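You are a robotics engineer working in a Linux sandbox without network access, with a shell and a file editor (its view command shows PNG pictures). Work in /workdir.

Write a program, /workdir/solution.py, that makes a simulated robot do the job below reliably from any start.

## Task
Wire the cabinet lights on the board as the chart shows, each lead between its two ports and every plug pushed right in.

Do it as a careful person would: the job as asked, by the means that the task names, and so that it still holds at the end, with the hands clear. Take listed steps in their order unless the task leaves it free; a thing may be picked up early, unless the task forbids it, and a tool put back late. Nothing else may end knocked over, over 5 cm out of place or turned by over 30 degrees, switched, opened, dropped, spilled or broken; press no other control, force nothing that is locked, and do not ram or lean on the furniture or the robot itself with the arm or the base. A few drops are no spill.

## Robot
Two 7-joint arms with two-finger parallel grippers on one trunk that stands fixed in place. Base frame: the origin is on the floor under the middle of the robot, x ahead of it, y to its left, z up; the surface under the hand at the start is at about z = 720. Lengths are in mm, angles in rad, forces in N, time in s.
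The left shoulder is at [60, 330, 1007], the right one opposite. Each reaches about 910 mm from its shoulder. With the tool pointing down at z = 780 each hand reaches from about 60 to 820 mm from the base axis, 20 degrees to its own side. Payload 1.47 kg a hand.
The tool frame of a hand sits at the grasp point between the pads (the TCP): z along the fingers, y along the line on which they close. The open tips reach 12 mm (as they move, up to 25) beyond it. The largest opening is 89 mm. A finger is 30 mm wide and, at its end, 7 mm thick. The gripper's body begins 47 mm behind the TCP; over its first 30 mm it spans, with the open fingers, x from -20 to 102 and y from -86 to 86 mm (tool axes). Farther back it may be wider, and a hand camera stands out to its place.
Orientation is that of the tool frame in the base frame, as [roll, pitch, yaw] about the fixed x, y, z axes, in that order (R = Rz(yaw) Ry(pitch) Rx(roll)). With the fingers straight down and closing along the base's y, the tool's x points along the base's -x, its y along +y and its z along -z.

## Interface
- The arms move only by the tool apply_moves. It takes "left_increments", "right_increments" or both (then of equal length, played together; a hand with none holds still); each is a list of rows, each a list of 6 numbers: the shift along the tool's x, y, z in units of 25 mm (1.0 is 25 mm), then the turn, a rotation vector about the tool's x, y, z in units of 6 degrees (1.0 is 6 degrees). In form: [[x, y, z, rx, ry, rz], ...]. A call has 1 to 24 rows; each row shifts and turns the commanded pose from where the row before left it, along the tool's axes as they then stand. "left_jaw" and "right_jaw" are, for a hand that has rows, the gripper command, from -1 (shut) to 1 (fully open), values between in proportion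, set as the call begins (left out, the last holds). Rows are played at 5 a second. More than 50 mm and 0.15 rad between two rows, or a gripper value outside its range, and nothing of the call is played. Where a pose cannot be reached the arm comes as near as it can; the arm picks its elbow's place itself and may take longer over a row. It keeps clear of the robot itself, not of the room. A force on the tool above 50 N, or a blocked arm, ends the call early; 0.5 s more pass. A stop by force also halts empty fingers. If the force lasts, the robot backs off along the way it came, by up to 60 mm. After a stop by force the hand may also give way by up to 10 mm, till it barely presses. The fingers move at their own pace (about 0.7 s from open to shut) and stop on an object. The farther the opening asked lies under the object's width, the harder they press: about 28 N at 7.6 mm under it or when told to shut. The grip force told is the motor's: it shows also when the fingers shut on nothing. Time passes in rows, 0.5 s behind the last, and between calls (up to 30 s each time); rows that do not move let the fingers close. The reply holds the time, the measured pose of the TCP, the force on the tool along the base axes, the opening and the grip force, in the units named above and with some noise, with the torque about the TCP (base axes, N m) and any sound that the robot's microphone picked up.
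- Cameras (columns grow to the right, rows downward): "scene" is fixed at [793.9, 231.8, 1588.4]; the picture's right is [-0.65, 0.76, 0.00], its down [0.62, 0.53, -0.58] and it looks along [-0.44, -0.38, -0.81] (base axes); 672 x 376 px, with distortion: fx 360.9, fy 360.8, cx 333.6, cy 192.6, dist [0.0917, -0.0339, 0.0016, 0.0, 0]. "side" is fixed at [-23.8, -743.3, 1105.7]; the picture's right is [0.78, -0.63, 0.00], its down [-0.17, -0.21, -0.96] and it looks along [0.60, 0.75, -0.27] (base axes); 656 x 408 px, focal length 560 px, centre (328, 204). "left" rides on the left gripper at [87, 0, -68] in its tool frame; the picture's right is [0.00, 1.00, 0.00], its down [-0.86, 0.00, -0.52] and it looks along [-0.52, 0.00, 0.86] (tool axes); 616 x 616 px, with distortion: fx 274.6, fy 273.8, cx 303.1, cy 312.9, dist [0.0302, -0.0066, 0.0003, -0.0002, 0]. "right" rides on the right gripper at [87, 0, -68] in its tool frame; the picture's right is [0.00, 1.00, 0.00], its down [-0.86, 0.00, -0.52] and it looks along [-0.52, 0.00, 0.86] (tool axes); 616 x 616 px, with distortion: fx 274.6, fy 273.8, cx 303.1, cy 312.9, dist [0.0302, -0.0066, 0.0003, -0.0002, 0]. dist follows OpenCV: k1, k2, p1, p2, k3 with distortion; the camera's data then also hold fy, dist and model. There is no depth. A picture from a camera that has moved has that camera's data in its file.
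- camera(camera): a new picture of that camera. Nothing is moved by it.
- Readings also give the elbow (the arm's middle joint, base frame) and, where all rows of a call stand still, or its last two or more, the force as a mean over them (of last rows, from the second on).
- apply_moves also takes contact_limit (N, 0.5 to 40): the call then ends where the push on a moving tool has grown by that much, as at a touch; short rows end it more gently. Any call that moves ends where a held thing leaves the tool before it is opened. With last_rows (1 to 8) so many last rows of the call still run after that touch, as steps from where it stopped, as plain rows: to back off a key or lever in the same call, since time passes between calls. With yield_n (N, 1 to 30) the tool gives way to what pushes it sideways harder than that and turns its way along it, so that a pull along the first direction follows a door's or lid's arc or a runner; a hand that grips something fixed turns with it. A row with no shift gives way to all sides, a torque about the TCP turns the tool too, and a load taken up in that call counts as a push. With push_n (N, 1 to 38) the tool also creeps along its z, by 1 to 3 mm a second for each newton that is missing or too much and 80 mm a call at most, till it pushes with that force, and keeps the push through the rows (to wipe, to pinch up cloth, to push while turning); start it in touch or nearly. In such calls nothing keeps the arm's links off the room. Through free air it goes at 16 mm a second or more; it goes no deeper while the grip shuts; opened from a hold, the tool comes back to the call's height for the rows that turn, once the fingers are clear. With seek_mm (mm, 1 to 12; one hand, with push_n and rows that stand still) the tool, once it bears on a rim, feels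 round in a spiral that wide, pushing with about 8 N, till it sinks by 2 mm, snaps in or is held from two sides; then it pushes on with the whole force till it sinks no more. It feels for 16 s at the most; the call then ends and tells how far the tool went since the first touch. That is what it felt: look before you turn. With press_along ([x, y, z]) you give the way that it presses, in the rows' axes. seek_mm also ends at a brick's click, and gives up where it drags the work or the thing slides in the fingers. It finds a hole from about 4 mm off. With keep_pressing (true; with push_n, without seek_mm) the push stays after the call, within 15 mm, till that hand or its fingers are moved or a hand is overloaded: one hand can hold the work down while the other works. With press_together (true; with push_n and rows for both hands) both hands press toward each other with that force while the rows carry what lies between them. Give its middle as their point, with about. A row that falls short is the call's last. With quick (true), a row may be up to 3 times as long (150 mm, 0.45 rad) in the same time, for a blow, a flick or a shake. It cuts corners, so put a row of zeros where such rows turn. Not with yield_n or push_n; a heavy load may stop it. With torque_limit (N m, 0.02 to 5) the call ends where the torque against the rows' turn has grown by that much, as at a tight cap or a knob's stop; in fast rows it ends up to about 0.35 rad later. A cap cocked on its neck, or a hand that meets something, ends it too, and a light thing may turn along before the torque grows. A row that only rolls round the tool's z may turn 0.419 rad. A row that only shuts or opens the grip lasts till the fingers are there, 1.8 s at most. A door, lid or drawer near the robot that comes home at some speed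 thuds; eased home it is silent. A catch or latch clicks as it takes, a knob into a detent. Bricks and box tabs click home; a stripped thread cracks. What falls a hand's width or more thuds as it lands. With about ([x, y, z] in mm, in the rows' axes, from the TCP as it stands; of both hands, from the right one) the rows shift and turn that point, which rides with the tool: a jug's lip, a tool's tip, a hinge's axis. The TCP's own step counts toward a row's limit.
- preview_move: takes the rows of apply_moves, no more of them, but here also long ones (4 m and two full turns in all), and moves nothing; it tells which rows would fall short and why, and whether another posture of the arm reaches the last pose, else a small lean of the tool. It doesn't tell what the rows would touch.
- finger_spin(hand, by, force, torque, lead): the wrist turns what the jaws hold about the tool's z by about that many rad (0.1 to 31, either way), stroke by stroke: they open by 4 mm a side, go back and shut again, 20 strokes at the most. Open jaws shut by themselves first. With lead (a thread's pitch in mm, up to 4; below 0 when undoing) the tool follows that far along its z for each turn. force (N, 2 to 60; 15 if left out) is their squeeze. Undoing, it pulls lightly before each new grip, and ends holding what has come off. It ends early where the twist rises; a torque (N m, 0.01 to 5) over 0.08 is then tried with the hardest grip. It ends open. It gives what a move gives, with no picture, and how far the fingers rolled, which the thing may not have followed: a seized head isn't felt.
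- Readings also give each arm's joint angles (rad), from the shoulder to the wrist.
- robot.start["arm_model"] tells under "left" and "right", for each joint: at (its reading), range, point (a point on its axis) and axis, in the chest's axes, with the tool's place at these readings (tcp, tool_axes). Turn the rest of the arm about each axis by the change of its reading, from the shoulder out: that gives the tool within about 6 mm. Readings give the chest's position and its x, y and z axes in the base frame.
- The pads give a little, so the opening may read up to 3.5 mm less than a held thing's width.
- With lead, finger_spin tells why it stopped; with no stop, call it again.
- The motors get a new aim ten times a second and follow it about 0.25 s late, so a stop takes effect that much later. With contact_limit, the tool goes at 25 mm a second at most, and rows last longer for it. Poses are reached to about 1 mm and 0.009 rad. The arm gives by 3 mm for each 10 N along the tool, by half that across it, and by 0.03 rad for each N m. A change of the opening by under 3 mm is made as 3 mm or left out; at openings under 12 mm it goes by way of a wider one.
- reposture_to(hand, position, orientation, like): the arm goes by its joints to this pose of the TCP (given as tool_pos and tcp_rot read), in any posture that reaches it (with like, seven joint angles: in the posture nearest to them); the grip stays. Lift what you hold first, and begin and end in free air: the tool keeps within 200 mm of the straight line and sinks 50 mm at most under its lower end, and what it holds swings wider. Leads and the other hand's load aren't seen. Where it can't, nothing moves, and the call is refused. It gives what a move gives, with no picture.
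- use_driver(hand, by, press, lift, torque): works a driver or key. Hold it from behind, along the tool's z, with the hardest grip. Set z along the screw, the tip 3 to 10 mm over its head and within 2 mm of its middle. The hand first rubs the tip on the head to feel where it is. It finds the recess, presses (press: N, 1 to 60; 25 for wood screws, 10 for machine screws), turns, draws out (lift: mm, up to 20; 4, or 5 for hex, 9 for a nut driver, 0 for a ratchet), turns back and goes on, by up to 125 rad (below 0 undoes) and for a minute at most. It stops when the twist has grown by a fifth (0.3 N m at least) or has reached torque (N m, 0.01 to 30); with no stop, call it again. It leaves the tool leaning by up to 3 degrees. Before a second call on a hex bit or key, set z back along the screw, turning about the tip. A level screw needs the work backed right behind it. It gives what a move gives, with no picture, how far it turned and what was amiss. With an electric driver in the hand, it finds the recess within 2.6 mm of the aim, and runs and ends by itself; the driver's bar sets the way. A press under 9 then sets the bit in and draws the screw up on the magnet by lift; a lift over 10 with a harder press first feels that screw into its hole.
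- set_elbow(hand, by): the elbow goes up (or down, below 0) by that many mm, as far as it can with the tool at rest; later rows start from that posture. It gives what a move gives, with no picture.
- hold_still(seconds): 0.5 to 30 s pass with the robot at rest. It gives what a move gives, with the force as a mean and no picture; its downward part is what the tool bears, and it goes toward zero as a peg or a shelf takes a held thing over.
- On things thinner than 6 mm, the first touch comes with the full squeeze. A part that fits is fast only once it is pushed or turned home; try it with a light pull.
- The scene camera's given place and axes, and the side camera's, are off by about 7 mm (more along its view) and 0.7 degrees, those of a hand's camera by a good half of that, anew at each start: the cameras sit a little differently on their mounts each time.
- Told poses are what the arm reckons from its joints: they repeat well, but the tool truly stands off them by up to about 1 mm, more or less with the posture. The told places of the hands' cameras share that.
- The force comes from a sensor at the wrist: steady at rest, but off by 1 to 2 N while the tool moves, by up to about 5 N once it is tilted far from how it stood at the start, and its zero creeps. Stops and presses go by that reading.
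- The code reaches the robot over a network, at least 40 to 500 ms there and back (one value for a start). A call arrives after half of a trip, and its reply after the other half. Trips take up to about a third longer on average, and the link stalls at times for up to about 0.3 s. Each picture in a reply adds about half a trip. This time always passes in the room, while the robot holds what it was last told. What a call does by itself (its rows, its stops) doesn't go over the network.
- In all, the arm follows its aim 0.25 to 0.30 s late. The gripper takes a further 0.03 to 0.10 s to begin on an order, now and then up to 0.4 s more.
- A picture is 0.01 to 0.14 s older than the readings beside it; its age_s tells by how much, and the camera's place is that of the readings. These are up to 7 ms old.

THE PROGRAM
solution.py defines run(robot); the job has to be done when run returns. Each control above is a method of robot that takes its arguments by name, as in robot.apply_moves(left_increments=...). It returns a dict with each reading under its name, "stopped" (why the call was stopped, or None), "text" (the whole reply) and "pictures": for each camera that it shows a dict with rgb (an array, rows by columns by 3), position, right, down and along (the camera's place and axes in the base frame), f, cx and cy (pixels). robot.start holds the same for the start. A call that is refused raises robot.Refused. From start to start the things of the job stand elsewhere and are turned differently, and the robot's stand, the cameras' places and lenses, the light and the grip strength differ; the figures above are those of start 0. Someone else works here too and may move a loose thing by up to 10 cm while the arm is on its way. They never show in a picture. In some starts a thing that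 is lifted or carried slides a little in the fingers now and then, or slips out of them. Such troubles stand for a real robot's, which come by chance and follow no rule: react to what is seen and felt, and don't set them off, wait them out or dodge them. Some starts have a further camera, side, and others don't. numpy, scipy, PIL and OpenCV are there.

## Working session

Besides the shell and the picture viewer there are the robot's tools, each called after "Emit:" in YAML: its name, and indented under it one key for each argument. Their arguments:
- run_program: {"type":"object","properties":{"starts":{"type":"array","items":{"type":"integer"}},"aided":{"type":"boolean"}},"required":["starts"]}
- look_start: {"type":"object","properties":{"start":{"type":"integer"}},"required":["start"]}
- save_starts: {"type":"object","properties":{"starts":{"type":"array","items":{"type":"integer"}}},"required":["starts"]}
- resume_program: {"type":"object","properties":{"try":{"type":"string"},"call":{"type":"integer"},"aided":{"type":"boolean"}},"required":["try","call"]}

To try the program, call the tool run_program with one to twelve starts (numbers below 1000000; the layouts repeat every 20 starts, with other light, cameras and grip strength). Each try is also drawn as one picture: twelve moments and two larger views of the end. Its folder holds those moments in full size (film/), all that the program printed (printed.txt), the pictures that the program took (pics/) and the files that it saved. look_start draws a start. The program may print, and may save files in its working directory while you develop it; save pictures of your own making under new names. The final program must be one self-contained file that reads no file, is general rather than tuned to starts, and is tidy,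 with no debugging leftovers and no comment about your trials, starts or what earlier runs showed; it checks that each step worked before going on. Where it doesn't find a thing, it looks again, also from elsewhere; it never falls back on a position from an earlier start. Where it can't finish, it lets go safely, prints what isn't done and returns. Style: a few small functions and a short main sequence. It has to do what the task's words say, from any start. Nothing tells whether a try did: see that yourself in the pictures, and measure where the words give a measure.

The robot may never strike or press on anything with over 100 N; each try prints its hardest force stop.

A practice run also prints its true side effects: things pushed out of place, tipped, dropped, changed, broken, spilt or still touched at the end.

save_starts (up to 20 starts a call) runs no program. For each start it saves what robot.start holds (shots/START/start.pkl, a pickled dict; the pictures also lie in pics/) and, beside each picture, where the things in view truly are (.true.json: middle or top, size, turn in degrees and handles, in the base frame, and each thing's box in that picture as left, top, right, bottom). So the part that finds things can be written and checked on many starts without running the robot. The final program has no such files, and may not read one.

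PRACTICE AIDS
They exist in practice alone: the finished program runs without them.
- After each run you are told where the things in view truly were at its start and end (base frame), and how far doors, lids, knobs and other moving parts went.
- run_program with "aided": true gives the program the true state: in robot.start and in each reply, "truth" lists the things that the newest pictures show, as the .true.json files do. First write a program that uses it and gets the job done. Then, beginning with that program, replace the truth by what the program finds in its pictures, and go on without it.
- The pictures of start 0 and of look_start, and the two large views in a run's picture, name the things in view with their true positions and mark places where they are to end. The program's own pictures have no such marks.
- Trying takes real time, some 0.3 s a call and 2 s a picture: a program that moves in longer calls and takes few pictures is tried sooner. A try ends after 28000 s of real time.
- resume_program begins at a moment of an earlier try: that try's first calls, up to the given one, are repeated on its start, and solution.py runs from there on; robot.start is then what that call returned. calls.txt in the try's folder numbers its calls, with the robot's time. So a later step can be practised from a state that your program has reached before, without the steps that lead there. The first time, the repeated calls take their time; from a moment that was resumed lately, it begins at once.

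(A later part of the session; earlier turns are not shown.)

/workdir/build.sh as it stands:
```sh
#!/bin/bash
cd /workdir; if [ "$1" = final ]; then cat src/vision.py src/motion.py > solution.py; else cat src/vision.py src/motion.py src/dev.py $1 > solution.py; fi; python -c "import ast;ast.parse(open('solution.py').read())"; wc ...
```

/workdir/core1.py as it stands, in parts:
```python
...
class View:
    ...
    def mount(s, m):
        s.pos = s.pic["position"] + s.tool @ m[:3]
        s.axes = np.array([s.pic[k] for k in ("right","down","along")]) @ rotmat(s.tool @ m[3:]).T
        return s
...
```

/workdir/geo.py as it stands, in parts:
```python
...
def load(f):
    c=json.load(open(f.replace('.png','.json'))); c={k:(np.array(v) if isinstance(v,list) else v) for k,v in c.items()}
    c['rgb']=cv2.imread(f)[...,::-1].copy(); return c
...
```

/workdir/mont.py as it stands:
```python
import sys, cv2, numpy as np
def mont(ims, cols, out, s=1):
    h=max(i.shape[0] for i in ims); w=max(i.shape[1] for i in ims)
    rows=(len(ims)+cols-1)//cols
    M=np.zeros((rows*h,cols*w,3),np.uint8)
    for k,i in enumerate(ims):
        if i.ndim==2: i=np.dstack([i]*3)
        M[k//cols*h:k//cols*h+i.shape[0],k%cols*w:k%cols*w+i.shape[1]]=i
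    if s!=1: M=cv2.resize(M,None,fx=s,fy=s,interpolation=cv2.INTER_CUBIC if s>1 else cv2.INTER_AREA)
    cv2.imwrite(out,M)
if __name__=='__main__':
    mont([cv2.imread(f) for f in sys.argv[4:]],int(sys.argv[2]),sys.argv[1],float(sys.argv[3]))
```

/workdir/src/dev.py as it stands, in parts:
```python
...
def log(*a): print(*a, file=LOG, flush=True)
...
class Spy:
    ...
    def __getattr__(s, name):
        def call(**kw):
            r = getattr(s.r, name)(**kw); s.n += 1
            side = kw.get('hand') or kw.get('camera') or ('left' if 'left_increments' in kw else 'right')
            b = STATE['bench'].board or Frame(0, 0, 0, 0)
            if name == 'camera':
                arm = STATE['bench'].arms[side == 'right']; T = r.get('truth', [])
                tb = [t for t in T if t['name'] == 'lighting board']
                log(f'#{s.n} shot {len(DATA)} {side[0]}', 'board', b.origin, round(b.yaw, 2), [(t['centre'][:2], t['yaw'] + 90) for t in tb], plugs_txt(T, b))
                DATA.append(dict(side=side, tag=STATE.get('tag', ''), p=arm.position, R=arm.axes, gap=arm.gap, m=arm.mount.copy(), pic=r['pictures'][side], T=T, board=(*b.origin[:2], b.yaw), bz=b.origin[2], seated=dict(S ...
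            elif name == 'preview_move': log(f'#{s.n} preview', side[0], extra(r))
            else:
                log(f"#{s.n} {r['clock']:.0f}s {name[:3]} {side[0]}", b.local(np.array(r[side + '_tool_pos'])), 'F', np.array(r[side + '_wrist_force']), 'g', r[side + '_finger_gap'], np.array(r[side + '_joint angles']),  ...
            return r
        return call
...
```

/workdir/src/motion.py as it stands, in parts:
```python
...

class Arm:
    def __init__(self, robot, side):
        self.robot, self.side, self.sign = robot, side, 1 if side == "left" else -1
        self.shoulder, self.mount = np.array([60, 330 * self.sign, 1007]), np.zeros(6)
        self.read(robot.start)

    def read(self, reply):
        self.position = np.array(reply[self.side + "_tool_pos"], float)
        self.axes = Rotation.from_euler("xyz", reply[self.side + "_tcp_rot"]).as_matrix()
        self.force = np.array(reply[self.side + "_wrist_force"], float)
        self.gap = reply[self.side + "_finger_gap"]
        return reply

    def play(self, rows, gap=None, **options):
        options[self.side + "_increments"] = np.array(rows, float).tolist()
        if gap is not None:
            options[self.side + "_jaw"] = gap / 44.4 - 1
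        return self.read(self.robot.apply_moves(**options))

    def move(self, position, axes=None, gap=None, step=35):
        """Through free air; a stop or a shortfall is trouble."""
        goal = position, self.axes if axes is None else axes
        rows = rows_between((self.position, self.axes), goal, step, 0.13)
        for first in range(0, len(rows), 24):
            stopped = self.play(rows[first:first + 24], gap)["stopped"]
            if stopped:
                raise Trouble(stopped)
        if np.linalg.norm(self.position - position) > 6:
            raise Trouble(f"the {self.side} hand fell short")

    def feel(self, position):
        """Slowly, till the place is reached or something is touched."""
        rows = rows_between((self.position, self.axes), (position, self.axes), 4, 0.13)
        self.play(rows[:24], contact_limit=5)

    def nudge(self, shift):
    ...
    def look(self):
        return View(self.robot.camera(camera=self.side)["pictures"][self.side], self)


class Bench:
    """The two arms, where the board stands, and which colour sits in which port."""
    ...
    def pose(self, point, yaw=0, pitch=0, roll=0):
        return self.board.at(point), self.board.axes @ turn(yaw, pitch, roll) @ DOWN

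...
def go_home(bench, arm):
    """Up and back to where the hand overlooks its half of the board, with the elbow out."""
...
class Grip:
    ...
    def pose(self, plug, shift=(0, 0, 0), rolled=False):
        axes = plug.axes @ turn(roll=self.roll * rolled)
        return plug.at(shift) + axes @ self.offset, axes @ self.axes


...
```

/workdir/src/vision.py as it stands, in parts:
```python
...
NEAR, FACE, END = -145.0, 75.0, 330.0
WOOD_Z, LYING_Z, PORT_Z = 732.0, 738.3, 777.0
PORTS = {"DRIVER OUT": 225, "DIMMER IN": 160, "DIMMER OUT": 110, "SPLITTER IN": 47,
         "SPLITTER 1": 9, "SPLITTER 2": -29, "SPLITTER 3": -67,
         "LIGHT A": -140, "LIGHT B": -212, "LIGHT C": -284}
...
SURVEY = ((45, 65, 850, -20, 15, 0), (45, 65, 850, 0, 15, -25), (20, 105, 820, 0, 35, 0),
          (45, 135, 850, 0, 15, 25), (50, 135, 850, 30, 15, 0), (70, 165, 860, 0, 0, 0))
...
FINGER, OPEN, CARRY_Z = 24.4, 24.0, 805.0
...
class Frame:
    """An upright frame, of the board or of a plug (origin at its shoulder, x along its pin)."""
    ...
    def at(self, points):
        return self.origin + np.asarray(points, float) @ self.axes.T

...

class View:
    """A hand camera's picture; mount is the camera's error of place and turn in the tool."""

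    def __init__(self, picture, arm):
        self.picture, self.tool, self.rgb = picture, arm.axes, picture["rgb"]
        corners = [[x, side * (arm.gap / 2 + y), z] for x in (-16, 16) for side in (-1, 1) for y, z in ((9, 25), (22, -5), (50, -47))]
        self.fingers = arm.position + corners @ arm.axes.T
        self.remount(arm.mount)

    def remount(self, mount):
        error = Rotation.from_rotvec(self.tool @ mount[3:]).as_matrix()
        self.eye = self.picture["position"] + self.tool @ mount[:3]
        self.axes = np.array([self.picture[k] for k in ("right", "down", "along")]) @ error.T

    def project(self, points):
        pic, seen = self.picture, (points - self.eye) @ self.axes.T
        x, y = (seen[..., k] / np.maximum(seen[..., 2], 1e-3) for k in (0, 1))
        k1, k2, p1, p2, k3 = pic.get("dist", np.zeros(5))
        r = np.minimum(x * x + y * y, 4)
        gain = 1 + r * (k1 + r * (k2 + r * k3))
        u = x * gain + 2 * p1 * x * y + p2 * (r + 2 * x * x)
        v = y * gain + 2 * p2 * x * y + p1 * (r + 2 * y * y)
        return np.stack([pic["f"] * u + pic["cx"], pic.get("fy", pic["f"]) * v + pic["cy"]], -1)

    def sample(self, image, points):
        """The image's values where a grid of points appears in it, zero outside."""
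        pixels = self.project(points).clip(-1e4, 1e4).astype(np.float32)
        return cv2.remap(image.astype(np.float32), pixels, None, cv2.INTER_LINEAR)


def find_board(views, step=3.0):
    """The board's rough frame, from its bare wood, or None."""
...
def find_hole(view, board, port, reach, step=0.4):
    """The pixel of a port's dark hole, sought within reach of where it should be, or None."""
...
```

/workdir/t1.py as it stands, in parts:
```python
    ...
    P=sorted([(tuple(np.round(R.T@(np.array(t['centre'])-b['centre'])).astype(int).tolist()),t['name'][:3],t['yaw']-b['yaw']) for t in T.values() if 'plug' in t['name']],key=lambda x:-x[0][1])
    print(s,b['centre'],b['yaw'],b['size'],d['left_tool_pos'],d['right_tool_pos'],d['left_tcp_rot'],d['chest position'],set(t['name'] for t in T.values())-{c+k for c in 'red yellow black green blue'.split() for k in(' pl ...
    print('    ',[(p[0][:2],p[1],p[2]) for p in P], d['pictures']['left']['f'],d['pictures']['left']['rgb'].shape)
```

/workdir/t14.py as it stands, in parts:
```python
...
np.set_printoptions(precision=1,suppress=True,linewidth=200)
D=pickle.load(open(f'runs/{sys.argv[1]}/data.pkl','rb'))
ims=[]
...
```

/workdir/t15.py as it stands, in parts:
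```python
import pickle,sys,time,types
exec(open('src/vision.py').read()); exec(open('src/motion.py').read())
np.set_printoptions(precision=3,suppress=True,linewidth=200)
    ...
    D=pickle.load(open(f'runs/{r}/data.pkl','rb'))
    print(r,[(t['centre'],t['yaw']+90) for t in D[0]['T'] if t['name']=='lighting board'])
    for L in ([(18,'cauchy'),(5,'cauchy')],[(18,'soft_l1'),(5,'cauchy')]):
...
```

```bash
cd /workdir && cat > t16.py <<'EOF'
import pickle,sys,time,types
exec(open('src/vision.py').read()); exec(open('src/motion.py').read())
np.set_printoptions(precision=1,suppress=True,linewidth=200)
D=pickle.load(open(f'runs/{sys.argv[1]}/data.pkl','rb'))
for i in eval(sys.argv[2]):
    d=D[i]
    v=View(d['pic'],types.SimpleNamespace(axes=d['R'],position=d['p'],gap=d['gap'],mount=np.zeros(6)))
    tb=[t for t in d['T'] if t['name']=='lighting board']
    b=Frame(*tb[0]['centre'][:2],0,tb[0]['yaw']+90)
    H=[(p,find_hole(v,b,p,18)) for p in PORTS if p not in d['seated']]; H=[(b.at([FACE,PORTS[p],PORT_Z]),u) for p,u in H if u is not None]
    def mis(m):
        v.remount(m); return np.concatenate([m/np.repeat([30,.06],3)]+[v.project(p)-u for p,u in H])
    f=least_squares(mis,np.zeros(6),x_scale='jac')
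    A=np.array([d['pic'][k] for k in('right','down','along')])@d['R']
    print(i,d['side'][0],'age',d['pic']['age_s'],'cam in tool',d['R'].T@(d['pic']['position']-d['p']),A[0]*1000,'fit',f.x[:3],f.x[3:]*1000,len(H),round(abs(f.fun[6:]).max(),1) if H else '')
EOF
python t16.py 009_start21 "[*range(2,14),*range(16,28)]"; python t16.py 009_start26 "range(2,14)"
```

```text
2 l age 0.124 cam in tool [ 86.8  -2.1 -67.2] [  -4.  1000.     2.8] fit [-4.8  1.9  4.5] [  7.1  -5.6 -20.2] 6 0.1
3 l age 0.133 cam in tool [ 86.5  -0.7 -66.7] [ -1.5 999.9   0.3] fit [-8.8  1.4  1.2] [ 11.6 -10.7 -16.4] 5 0.1
4 l age 0.109 cam in tool [ 86.6  -1.  -67.2] [  -0.5 1000.1    1.2] fit [-8.2 -0.   5. ] [ -0.5  -2.4 -18.4] 6 0.0
5 l age 0.109 cam in tool [ 85.8  -1.  -68. ] [   0.4 1000.     0.1] fit [-5.4  0.1  6.4] [  6.8   7.5 -20. ] 4 0.1
6 l age 0.108 cam in tool [ 87.2  -1.  -67.4] [  -0.3 1000.    -0.2] fit [-9.2 -0.   4.3] [  6.3   2.8 -20.5] 4 0.1
7 l age 0.127 cam in tool [ 86.2  -1.5 -66.9] [   1.3 1000.    -1.6] fit [-5.1  2.4  4. ] [ 15.5  -1.5 -19.1] 4 0.1
8 r age 0.122 cam in tool [ 86.5   0.5 -67.5] [  -0.3 1000.    -0.4] fit [-3.  -1.2 -3. ] [-3.3 -3.6 -8.3] 7 0.1
9 r age 0.138 cam in tool [ 85.   -0.1 -68.2] [   1.  1000.     1.4] fit [-3.3 -1.  -3.1] [-1.5 -0.3 -5.8] 8 0.2
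10 r age 0.123 cam in tool [ 85.5  -0.4 -67.9] [  -0.5 1000.1    2. ] fit [-3.1 -1.2 -3.1] [-3.9 -3.  -7.7] 6 0.0
11 r age 0.116 cam in tool [ 85.2  -0.1 -68. ] [  -1.2 1000.     1.5] fit [-2.5 -1.  -2.5] [-1.9 -7.  -8.9] 4 0.0
12 r age 0.129 cam in tool [ 85.8   0.6 -67.9] [  -2.  1000.     0.9] fit [-3.1 -0.9 -3. ] [-0.5 -3.8 -8.7] 4 0.0
13 r age 0.111 cam in tool [ 85.6  -0.6 -68. ] [ -3.1 999.9   1.3] fit [-3.4 -0.7 -3. ] [-0.7 -3.2 -9.7] 5 0.0
16 l age 0.132 cam in tool [ 86.2  -0.9 -66.9] [ -0.6 999.9  -0.4] fit [-4.7  4.6  3.9] [  7.2  -6.7 -25.1] 5 0.1
17 l age 0.118 cam in tool [ 86.6  -0.9 -65.8] [   0.4 1000.     8.1] fit [-10.    5.3  -0.1] [  7.9 -11.3 -16.4] 2 0.1
18 l age 0.13 cam in tool [ 86.8  -1.  -67.5] [  -1.5 1000.1    2.1] fit [-10.6   2.9   4.4] [ -1.8  -3.8 -26.7] 5 0.1
19 l age 0.129 cam in tool [ 86.6  -1.8 -67.9] [  2.1 999.9  -1.1] fit [-5.5  1.7  6.4] [  7.7   8.4 -23.9] 4 0.0
20 l age 0.112 cam in tool [ 86.2  -1.  -67.2] [  -1.5 1000.     2. ] fit [-34.5  46.    7.7] [286.4 150.1  32. ] 3 6.0
21 l age 0.121 cam in tool [ 86.4  -1.4 -67.1] [   1.3 1000.    -2.5] fit [-5.3  4.9  4.9] [ 14.6  -1.4 -24.3] 3 0.1
22 r age 0.131 cam in tool [ 86.2   0.5 -67.9] [   0.9 1000.     2.6] fit [-2.7 -1.2 -2.8] [-3.3 -3.3 -8.5] 7 0.1
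23 r age 0.107 cam in tool [ 85.6   0.2 -68. ] [   0.4 1000.    -1.1] fit [-3.2 -1.2 -3.2] [-1.2 -0.2 -5.5] 8 0.2
24 r age 0.123 cam in tool [ 85.7   0.3 -67.5] [  -0.2 1000.1    0.5] fit [-2.9 -1.4 -3.1] [-3.7 -2.8 -7.8] 5 0.0
25 r age 0.136 cam in tool [ 85.9   0.1 -68.2] [  -0.7 1000.     0.2] fit [-2.9 -0.9 -2.8] [-2.4 -7.3 -8.9] 4 0.0
26 r age 0.132 cam in tool [ 85.1  -0.4 -68.4] [ -0.1 999.9  -1. ] fit [-3.2 -1.2 -2.6] [ 0.5 -4.1 -8.9] 4 0.0
27 r age 0.108 cam in tool [ 86.    0.1 -68.4] [  -0.9 1000.     1.3] fit [-3.6 -1.  -2.8] [-0.4 -3.2 -9.1] 5 0.0
2 l age 0.105 cam in tool [ 87.2  -1.2 -67.4] [   1.5 1000.     1.5] fit [-2.1  0.8 -0.5] [-0.6 -0.9  5.7] 7 0.1
3 l age 0.118 cam in tool [ 87.7  -0.6 -67.3] [  -0.4 1000.     2.2] fit [-2.7  1.2 -0.6] [2.5 1.3 5.9] 8 0.1
4 l age 0.105 cam in tool [ 87.7  -0.9 -67.7] [   2.  1000.     1.4] fit [-2.2  1.2 -0.2] [ 0.9 -1.2  5.9] 6 0.0
5 l age 0.102 cam in tool [ 87.5  -1.1 -68. ] [   1.4 1000.     0.7] fit [-1.6  0.2 -0.7] [ 1.  -2.6  2.6] 4 0.0
6 l age 0.114 cam in tool [ 88.1  -0.1 -67.5] [   1.6 1000.     1.4] fit [-2.3  0.4 -0.6] [ 2.9 -0.4  3.5] 4 0.1
7 l age 0.101 cam in tool [ 87.   -0.8 -67.1] [   1.1 1000.     1.8] fit [-1.4  0.5 -0.8] [ 0.5 -1.1  3. ] 4 0.0
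8 r age 0.095 cam in tool [ 86.3  -1.  -68.2] [  -0.5 1000.     1.2] fit [ 1.   3.1 -0.7] [0.9 0.6 5.3] 7 0.2
9 r age 0.108 cam in tool [ 85.9  -0.5 -68.4] [   0.9 1000.     0.7] fit [ 1.4  1.8 -0.9] [-0.3 -2.1  4.9] 8 0.1
10 r age 0.121 cam in tool [ 86.1  -0.3 -68.2] [  0.9 999.9   1.7] fit [ 1.   1.6 -0.5] [1.1 0.3 6.9] 5 0.0
11 r age 0.118 cam in tool [ 86.3  -0.5 -67.9] [   0.1 1000.     1.5] fit [ 0.3  2.3 -1.2] [-0.1  2.7  5.5] 4 0.0
12 r age 0.114 cam in tool [ 85.9  -0.3 -68. ] [  -0.8 1000.     0.1] fit [ 0.3  1.3 -0.8] [-0.9  0.5  2.6] 4 0.0
13 r age 0.094 cam in tool [ 86.   -0.8 -68.2] [   0.9 1000.     1.7] fit [ 0.7  2.6 -0.7] [0.8 0.1 5.4] 5 0.0
```

```bash
cd /workdir && cat > t17.py <<'EOF'
import pickle,sys,cv2,numpy as np
from mont import mont
D=pickle.load(open('runs/009_start21/data.pkl','rb'))
ims=[]
for i in [2,3,4,5,6,7,16,17,18,19,8,9]:
    im=D[i]['pic']['rgb'][320:480,200:400,::-1].copy()
    im=(255*(im/255.)**.5).astype(np.uint8)
    im=cv2.resize(im,None,fx=2,fy=2)
    cv2.line(im,(206,0),(206,320),(0,0,255),1); cv2.line(im,(0,40),(400,40),(0,0,255),1); cv2.line(im,(0,250),(400,250),(0,0,255),1)
    ims.append(im)
mont(ims,4,'v/a.png')
S=pickle.load(open('shots/1/start.pkl','rb')); print(S['arm_model']['left'])
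EOF
python t17.py; cat runs/009_start21/printed.txt | head -40 | cut -c1-200; ls runs/009_start21
```

```text
{'at': [0.70092, -0.21677, -0.23021, 1.97816, -0.04922, 1.37305, -2.65744], 'range': [[-3.05433, 3.05433], [-2.02458, 2.05949], [-3.05433, 3.05433], [-0.05236, 3.15905], [-3.05433, 3.05433], [-1.65806, 3.10669], [-3.05433, 3.05433]], 'point': [[60.0, 330.0, 0.0], [60.0, 330.0, 0.0], [11.9, 370.6, 286.1], [57.7, 347.6, 297.1], [370.0, 187.2, 306.4], [370.0, 187.2, 306.4], [437.3, 151.6, 209.5]], 'axis': [[0.0, 0.0, -1.0], [0.6449, 0.7642, 0.0], [0.1643, -0.1387, -0.9766], [0.4576, 0.8878, -0.0491], [-0.8675, 0.4578, 0.1947], [0.4666, 0.8845, -0.0008], [-0.0012, 0.0016, 1.0]], 'slides': [False, False, False, False, False, False, False], 'tcp': [437.5, 151.3, 59.7], 'tool_axes': [[-1.0, 0.0013, -0.0012], [0.0013, 1.0, -0.0016], [0.0012, -0.0016, -1.0]]}
calibrate: the ports' holes do not fit together
carry: the yellow plug is no longer where it was
carry: the plug did not snap into DIMMER OUT
carry: the yellow plug is no longer where it was
carry: the yellow plug is no longer where it was
carry: the plug did not snap into DIMMER IN
carry: the plug did not snap into DIMMER IN
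carry: the plug was not gripped well
carry: the left hand fell short
carry: the plug was not gripped well
carry: the left hand fell short
carry: the plug did not snap into DRIVER OUT
carry: the plug did not snap into DRIVER OUT
Not done: yellow in DIMMER OUT, red in DIMMER IN, red in DRIVER OUT
calls.txt
data.pkl
film
film.png
log.txt
pics
printed.txt
solution.py
```

View /workdir/v/a.png

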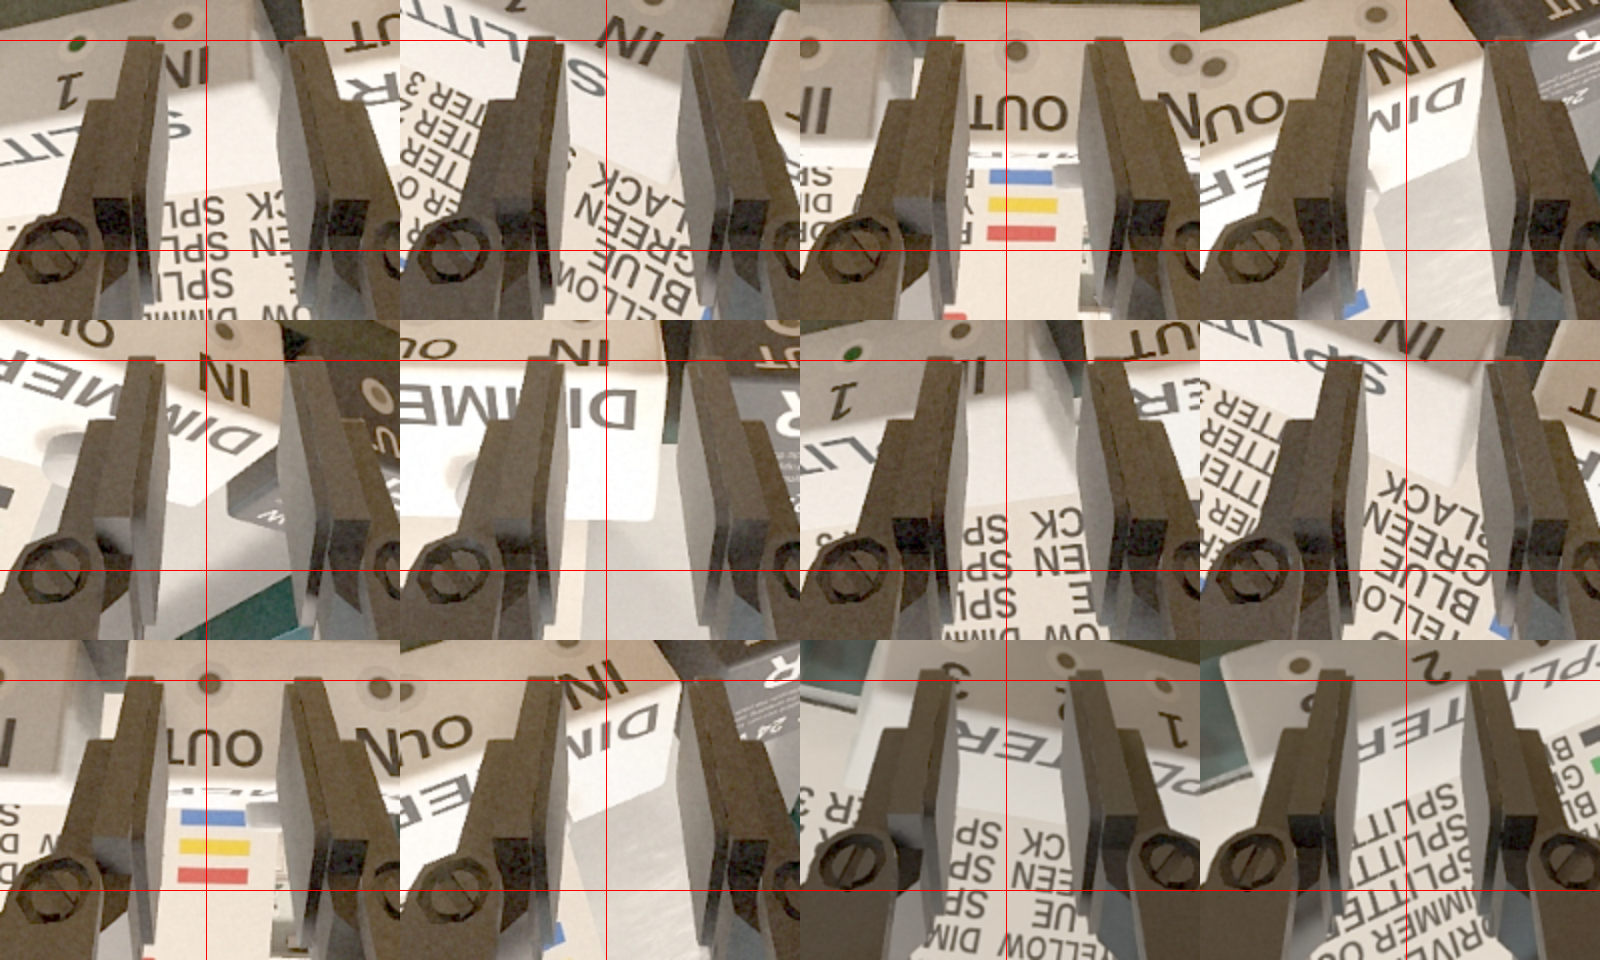

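```bash
cd /workdir && cat > t18.py <<'EOF'
import pickle,sys,time,types,re
exec(open('src/vision.py').read()); exec(open('src/motion.py').read())
np.set_printoptions(precision=1,suppress=True,linewidth=200)
run_=sys.argv[1]; side=sys.argv[2]
D=pickle.load(open(f'runs/{run_}/data.pkl','rb'))
M=pickle.load(open('shots/1/start.pkl','rb'))['arm_model'][side]
Q={}; last={}
for l in open(f'runs/{run_}/log.txt'):
    m=re.match(r'#\d+ \d+s \w+ (\w) \[.*?\] F \[.*?\] g \S+ \[(.*?)\]',l)
    if m: last[m[1]]=np.array(m[2].split(),float)
    m=re.match(r'#\d+ shot (\d+) (\w)',l)
    if m and m[2] in last: Q[int(m[1])]=last[m[2]]
def axes(q):
    P=np.array(M['point'])+[0,0,1007]; A=np.array(M['axis'],float)
    for j in range(7):
        R=Rotation.from_rotvec(A[j]*(q[j]-M['at'][j])).as_matrix()
        P[j+1:]=(P[j+1:]-P[j])@R.T+P[j]; A[j+1:]=A[j+1:]@R.T
    return P,A
V=[]
for i in eval(sys.argv[3]):
    d=D[i]
    if d['side']!=side or i not in Q: continue
    v=View(d['pic'],types.SimpleNamespace(axes=d['R'],position=d['p'],gap=d['gap'],mount=np.zeros(6)))
    tb=[t for t in d['T'] if t['name']=='lighting board']
    b=Frame(*tb[0]['centre'][:2],0,tb[0]['yaw']+90)
    H=[(p,find_hole(v,b,p,14)) for p in PORTS if p not in d['seated']]; H=[(b.at([FACE,PORTS[p],PORT_Z]),u) for p,u in H if u is not None]
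    if H: V.append((i,v,np.array([h[0] for h in H]),np.array([h[1] for h in H]),*axes(Q[i])))
def res(x,mode):
    out=[]
    for i,v,p,u,P,A in V:
        m=x[:6].copy(); e=v.picture['position']
        if mode=='joint':
            w=x[6:13]@A; t=x[6:13]@np.cross(A,e-P)
        elif mode=='base':
            w=x[9:12]; t=x[6:9]*1000+np.cross(w,e-[60,330,1007])
        else: w=t=np.zeros(3)
        m+=np.r_[v.tool.T@t,v.tool.T@w]; v.remount(m); out.append((v.project(p)-u).ravel())
    return out
for mode in('none','base','joint'):
    f=least_squares(lambda x:np.concatenate([x[:6]/np.repeat([10,.02],3),x[6:]/.02]+res(x,mode)),np.zeros(13),x_scale='jac',loss='soft_l1')
    print(mode,f.x[:3],f.x[3:6]*1000,f.x[6:]*1000,np.percentile(abs(f.fun[13:]),[50,80,95]))
    print('   ',[(v[0],round(float(np.median(abs(r))),1)) for v,r in zip(V,res(f.x,mode))])
EOF
python t18.py 009_start21 left "range(2,70)";python t18.py 009_start21 right "range(2,70)"; python t18.py 009_start26 left "range(2,60)"; python t18.py 009_start30 left "range(2,40)"
```

```text
none [-5.1  4.8  3.6] [ 17.8 -11.8  -7.2] [0. 0. 0. 0. 0. 0. 0.] [2.  4.4 8. ]
    [(2, 2.5), (3, 4.5), (4, 0.5), (5, 5.7), (6, 2.4), (7, 1.9), (14, 1.7), (16, 4.7), (17, 10.0), (18, 4.1), (19, 7.3), (20, 2.7), (21, 3.5), (28, 1.5), (32, 0.9), (35, 0.9), (39, 0.3), (44, 0.2), (48, 0.1), (52, 0.5), (56, 0.8), (61, 0.5), (63, 4.2), (64, 0.9), (66, 3.6), (67, 1.6), (68, 1.3)]
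base [-1.6 -4.   6.4] [ 15.1 -23.4   8.4] [ -7.4 -10.    2.2   0.6  -0.1  30.5   0. ] [0.9 2.8 4.5]
    [(2, 1.1), (3, 0.5), (4, 0.7), (5, 1.2), (6, 2.8), (7, 0.9), (14, 1.6), (16, 1.8), (17, 6.0), (18, 4.0), (19, 0.5), (20, 2.7), (21, 1.4), (28, 1.6), (32, 1.1), (35, 1.1), (39, 0.8), (44, 0.6), (48, 0.4), (52, 0.4), (56, 0.3), (61, 0.4), (63, 0.7), (64, 0.3), (66, 0.4), (67, 3.0), (68, 1.0)]
joint [-6.8 -3.1  1.8] [ 8.4  0.1 -3.3] [-12.5   9.2   8.9  -8.3   2.4  12.    1.3] [0.3 0.6 0.9]
    [(2, 0.2), (3, 0.3), (4, 0.4), (5, 0.7), (6, 0.6), (7, 0.6), (14, 0.4), (16, 0.5), (17, 0.8), (18, 0.4), (19, 0.2), (20, 0.2), (21, 0.5), (28, 0.6), (32, 0.2), (35, 0.1), (39, 0.1), (44, 0.2), (48, 0.2), (52, 0.2), (56, 0.3), (61, 0.2), (63, 0.4), (64, 0.1), (66, 0.5), (67, 0.2), (68, 0.5)]
none [-2.3 -1.  -2.4] [-1.3 -8.9 -7.5] [0. 0. 0. 0. 0. 0. 0.] [0.3 0.6 0.9]
    [(8, 0.2), (9, 0.5), (10, 0.3), (11, 0.3), (12, 0.1), (13, 0.6), (15, 0.1), (22, 0.6), (23, 0.6), (24, 0.2), (25, 0.6), (26, 0.2), (27, 0.3), (29, 0.0), (30, 1.1), (31, 0.8), (33, 0.2), (34, 0.5), (36, 0.3), (37, 0.1), (38, 0.6), (40, 0.3), (41, 0.2), (42, 0.2), (43, 0.4), (45, 0.3), (46, 0.2), (47, 0.3), (49, 0.4), (50, 0.2), (51, 0.2), (53, 0.4), (55, 0.5), (58, 0.2), (59, 0.4), (60, 0.4)]
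base [-2.8 -1.  -3.3] [-1.4 -7.  -4.7] [-1.8 -2.  -0.4 -0.1  0.6  3.6  0. ] [0.2 0.3 0.7]
    [(8, 0.1), (9, 0.2), (10, 0.2), (11, 0.3), (12, 0.1), (13, 0.4), (15, 0.1), (22, 0.4), (23, 0.2), (24, 0.1), (25, 0.2), (26, 0.3), (27, 0.2), (29, 0.1), (30, 0.4), (31, 0.4), (33, 0.1), (34, 0.3), (36, 0.2), (37, 0.2), (38, 0.1), (40, 0.1), (41, 0.2), (42, 0.1), (43, 0.2), (45, 0.1), (46, 0.2), (47, 0.3), (49, 0.2), (50, 0.2), (51, 0.3), (53, 0.2), (55, 0.6), (58, 0.4), (59, 0.1), (60, 0.2)]
joint [-2.8 -1.6 -3. ] [-1.6 -7.  -9. ] [ 1.6  0.5 -1.   0.1 -0.8 -0.6  2.6] [0.2 0.4 0.7]
    [(8, 0.1), (9, 0.2), (10, 0.1), (11, 0.4), (12, 0.2), (13, 0.6), (15, 0.1), (22, 0.5), (23, 0.2), (24, 0.2), (25, 0.3), (26, 0.2), (27, 0.1), (29, 0.1), (30, 1.0), (31, 0.7), (33, 0.2), (34, 0.5), (36, 0.2), (37, 0.2), (38, 0.5), (40, 0.1), (41, 0.2), (42, 0.2), (43, 0.2), (45, 0.2), (46, 0.2), (47, 0.2), (49, 0.3), (50, 0.4), (51, 0.4), (53, 0.3), (55, 0.6), (58, 0.1), (59, 0.4), (60, 0.3)]
none [-2.8  0.1 -1.4] [-1.3  3.8  4.3] [0. 0. 0. 0. 0. 0. 0.] [0.3 0.7 1.2]
    [(2, 0.4), (3, 0.3), (4, 0.6), (5, 0.3), (6, 0.3), (7, 0.6), (14, 0.3), (18, 0.3), (21, 0.3), (25, 0.1), (29, 0.2), (31, 0.5), (32, 0.8), (33, 0.4), (34, 0.8), (35, 0.4), (37, 0.4), (38, 0.8), (39, 0.3), (41, 0.9), (42, 0.5), (43, 0.4), (44, 0.6), (45, 0.1), (47, 0.5), (48, 0.3), (49, 0.3), (53, 0.2), (55, 0.5), (56, 0.4), (57, 0.0), (59, 0.7)]
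base [-2.5 -0.2 -1.5] [0.4 3.9 5.3] [ 0.3  0.6 -0.7 -0.2 -0.6  0.6  0. ] [0.2 0.5 0.8]
    [(2, 0.1), (3, 0.2), (4, 0.1), (5, 0.4), (6, 0.4), (7, 0.7), (14, 0.3), (18, 0.2), (21, 0.2), (25, 0.0), (29, 0.1), (31, 0.1), (32, 0.3), (33, 0.1), (34, 0.3), (35, 0.3), (37, 0.4), (38, 0.4), (39, 0.3), (41, 0.3), (42, 0.1), (43, 0.2), (44, 0.4), (45, 0.1), (47, 0.3), (48, 0.1), (49, 0.2), (53, 0.1), (55, 0.5), (56, 0.2), (57, 0.1), (59, 0.5)]
joint [-2.5  0.3 -1.1] [1.8 4.2 7.6] [-0.3 -0.1 -0.7 -0.6 -1.   0.4  2.5] [0.2 0.4 0.7]
    [(2, 0.2), (3, 0.1), (4, 0.4), (5, 0.4), (6, 0.6), (7, 0.6), (14, 0.3), (18, 0.2), (21, 0.2), (25, 0.0), (29, 0.2), (31, 0.1), (32, 0.2), (33, 0.2), (34, 0.2), (35, 0.4), (37, 0.5), (38, 0.3), (39, 0.3), (41, 0.3), (42, 0.1), (43, 0.3), (44, 0.2), (45, 0.1), (47, 0.3), (48, 0.1), (49, 0.3), (53, 0.1), (55, 0.5), (56, 0.4), (57, 0.1), (59, 0.4)]
none [0.2 1.9 8.1] [-1.1  0.9  5. ] [0. 0. 0. 0. 0. 0. 0.] [0.4 1.  1.4]
    [(2, 0.7), (3, 0.9), (4, 0.7), (5, 0.9), (6, 0.4), (7, 1.3), (14, 0.4), (18, 0.3), (21, 0.2), (25, 0.3), (29, 0.3), (31, 0.6), (32, 1.0), (33, 1.1), (34, 0.3), (36, 1.0), (37, 1.1), (38, 0.2)]
base [0.  2.  7.8] [-3.7  2.1  1. ] [ 1.7  2.5 -0.9 -1.2 -1.9 -7.3  0. ] [0.2 0.3 0.7]
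    [(2, 0.1), (3, 0.1), (4, 0.1), (5, 0.3), (6, 0.2), (7, 0.7), (14, 0.2), (18, 0.1), (21, 0.1), (25, 0.2), (29, 0.2), (31, 0.5), (32, 0.2), (33, 0.3), (34, 0.2), (36, 0.1), (37, 0.2), (38, 0.2)]
joint [-0.1  2.9  7.9] [-2.1  1.4  7.2] [ 1.9  0.3  0.1 -0.9  0.1  1.   2.4] [0.2 0.4 0.7]
    [(2, 0.2), (3, 0.3), (4, 0.3), (5, 0.2), (6, 0.2), (7, 0.9), (14, 0.3), (18, 0.2), (21, 0.1), (25, 0.1), (29, 0.1), (31, 0.5), (32, 0.3), (33, 0.4), (34, 0.2), (36, 0.1), (37, 0.1), (38, 0.2)]
```

```bash
cd /workdir && cp -r src src_009 && python - <<'EOF'
import pickle
S=pickle.load(open('shots/1/start.pkl','rb')); print([k for k in S], S['chest position'], S['chest axes'], S['arm_model'].keys())
v=open('src/vision.py').read()
old=v[v.index('class View:'):v.index('    def project(self, points):')]
new='''class View:
    """A hand camera's picture, placed by the arm's readings and their known errors."""

    def __init__(self, picture, arm):
        self.picture, self.rgb = picture, picture["rgb"]
        corners = [[x, side * (arm.gap / 2 + y), z] for x in (-16, 16) for side in (-1, 1)
                   for y, z in ((9, 25), (22, -5), (50, -47))]
        self.fingers = arm.position + corners @ arm.axes.T
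        self.effects = np.vstack([arm.joint_effects(picture["position"]), np.kron(np.eye(2), arm.axes.T)])
        self.correct(arm.errors)

    def correct(self, errors):
        shift, spin = np.split(errors @ self.effects, 2)
        self.eye = self.picture["position"] + shift
        self.axes = Rotation.from_rotvec(spin).apply([self.picture[k] for k in ("right", "down", "along")])

'''
open('src/vision.py','w').write(v.replace(old,new))
m=open('src/motion.py').read()
old=m[m.index('class Arm:'):m.index('    def play(self')]
new='''class Arm:
    """Its errors are the seven joints' offsets, then the camera's shift and turn in the tool."""

    def __init__(self, robot, side):
        self.robot, self.side, self.sign = robot, side, 1 if side == "left" else -1
        self.shoulder, self.errors = np.array([60, 330 * self.sign, 1007]), np.zeros(13)
        self.read(robot.start)

    def read(self, reply):
        self.told, angles, self.force, self.gap, self.joints = (
            np.array(reply[f"{self.side}_{name}"], float)
            for name in ("tool_pos", "tcp_rot", "wrist_force", "finger_gap", "joint angles"))
        shift, spin = np.split(self.errors[:7] @ self.joint_effects(self.told), 2)
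        self.position = self.told + shift
        self.axes = (Rotation.from_rotvec(spin) * Rotation.from_euler("xyz", angles)).as_matrix()
        return reply

    def joint_effects(self, point):
        """How a point on the hand shifts and turns for a small turn of each joint."""
        start = self.robot.start
        model, chest = start["arm_model"][self.side], np.array(start["chest axes"])
        pivots, axes = start["chest position"] + model["point"] @ chest, model["axis"] @ chest
        for k, change in enumerate(self.joints - model["at"]):
            spin = Rotation.from_rotvec(axes[k] * change)
            pivots[k:], axes[k:] = pivots[k] + spin.apply(pivots[k:] - pivots[k]), spin.apply(axes[k:])
        return np.hstack([np.cross(axes, point - pivots), axes])

'''
m=m.replace(old,new)
m=m.replace('''        return View(self.robot.camera(camera=self.side)["pictures"][self.side], self)''','''        self.robot.hold_still(seconds=0.5)
        return View(self.read(self.robot.camera(camera=self.side))["pictures"][self.side], self)''')
open('src/motion.py','w').write(m)
d=open('src/dev.py').read()
d=d.replace("DATA.append(dict(side=side, tag=STATE.get('tag', ''), p=arm.position, R=arm.axes, gap=arm.gap, m=arm.mount.copy(),","DATA.append(dict(side=side, tag=STATE.get('tag', ''), r={k: v for k, v in r.items() if k not in ('pictures', 'text', 'truth')}, start={k: v for k, v in s.start.items() if k not in ('pictures', 'text', 'truth')}, m=arm.errors.copy(),")
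d=d.replace("            else:\n                log(f\"#{s.n} {r['clock']","            elif name != 'hold_still':\n                log(f\"#{s.n} {r['clock']")
open('src/dev.py','w').write(d)
EOF
cat > src/probe.py <<'EOF'
def _run(robot):
    bench = Bench(robot)
    bench.board = find_board([arm.look() for arm in bench.arms])
    for arm in bench.arms: go_home(bench, arm)
    for arm in bench.arms:
        arm.look()
        for x, y, z, yaw, pitch, roll in [*SURVEY, (45, 230, 850, -35, 10, 0), (30, 230, 830, 10, 20, -15), (50, 200, 850, 55, 10, 0), (50, 40, 850, 55, 10, 0), (30, 0, 830, 0, 10, -20), (25, 47, 810, 0, 7, 0), (25, 160, 810, 0, 7, -12), (25, 225, 810, 0, 15, 0)]:
            try: arm.move(*bench.pose([x, y * arm.sign, z], yaw * arm.sign, pitch, roll * arm.sign), gap=OPEN)
            except Trouble as t: print(t)
            arm.look()
        go_home(bench, arm)
        arm.look()
EOF
./build.sh src/probe.py
```

```text
['stopped', 'text', 'clock', 'left_tool_pos', 'left_tcp_rot', 'left_wrist_force', 'left_moment', 'left_finger_gap', 'left_gripper_force', 'left_joint angles', 'left_elbow', 'right_tool_pos', 'right_tcp_rot', 'right_wrist_force', 'right_moment', 'right_finger_gap', 'right_gripper_force', 'right_joint angles', 'right_elbow', 'chest position', 'chest axes', 'pictures', 'arm_model'] [-0.2, -0.0, 1007.2] [[1.0, -0.0004, 0.0], [0.0004, 1.0, 0.0], [0.0, 0.0, 1.0]] dict_keys(['left', 'right'])
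651 solution.py
```

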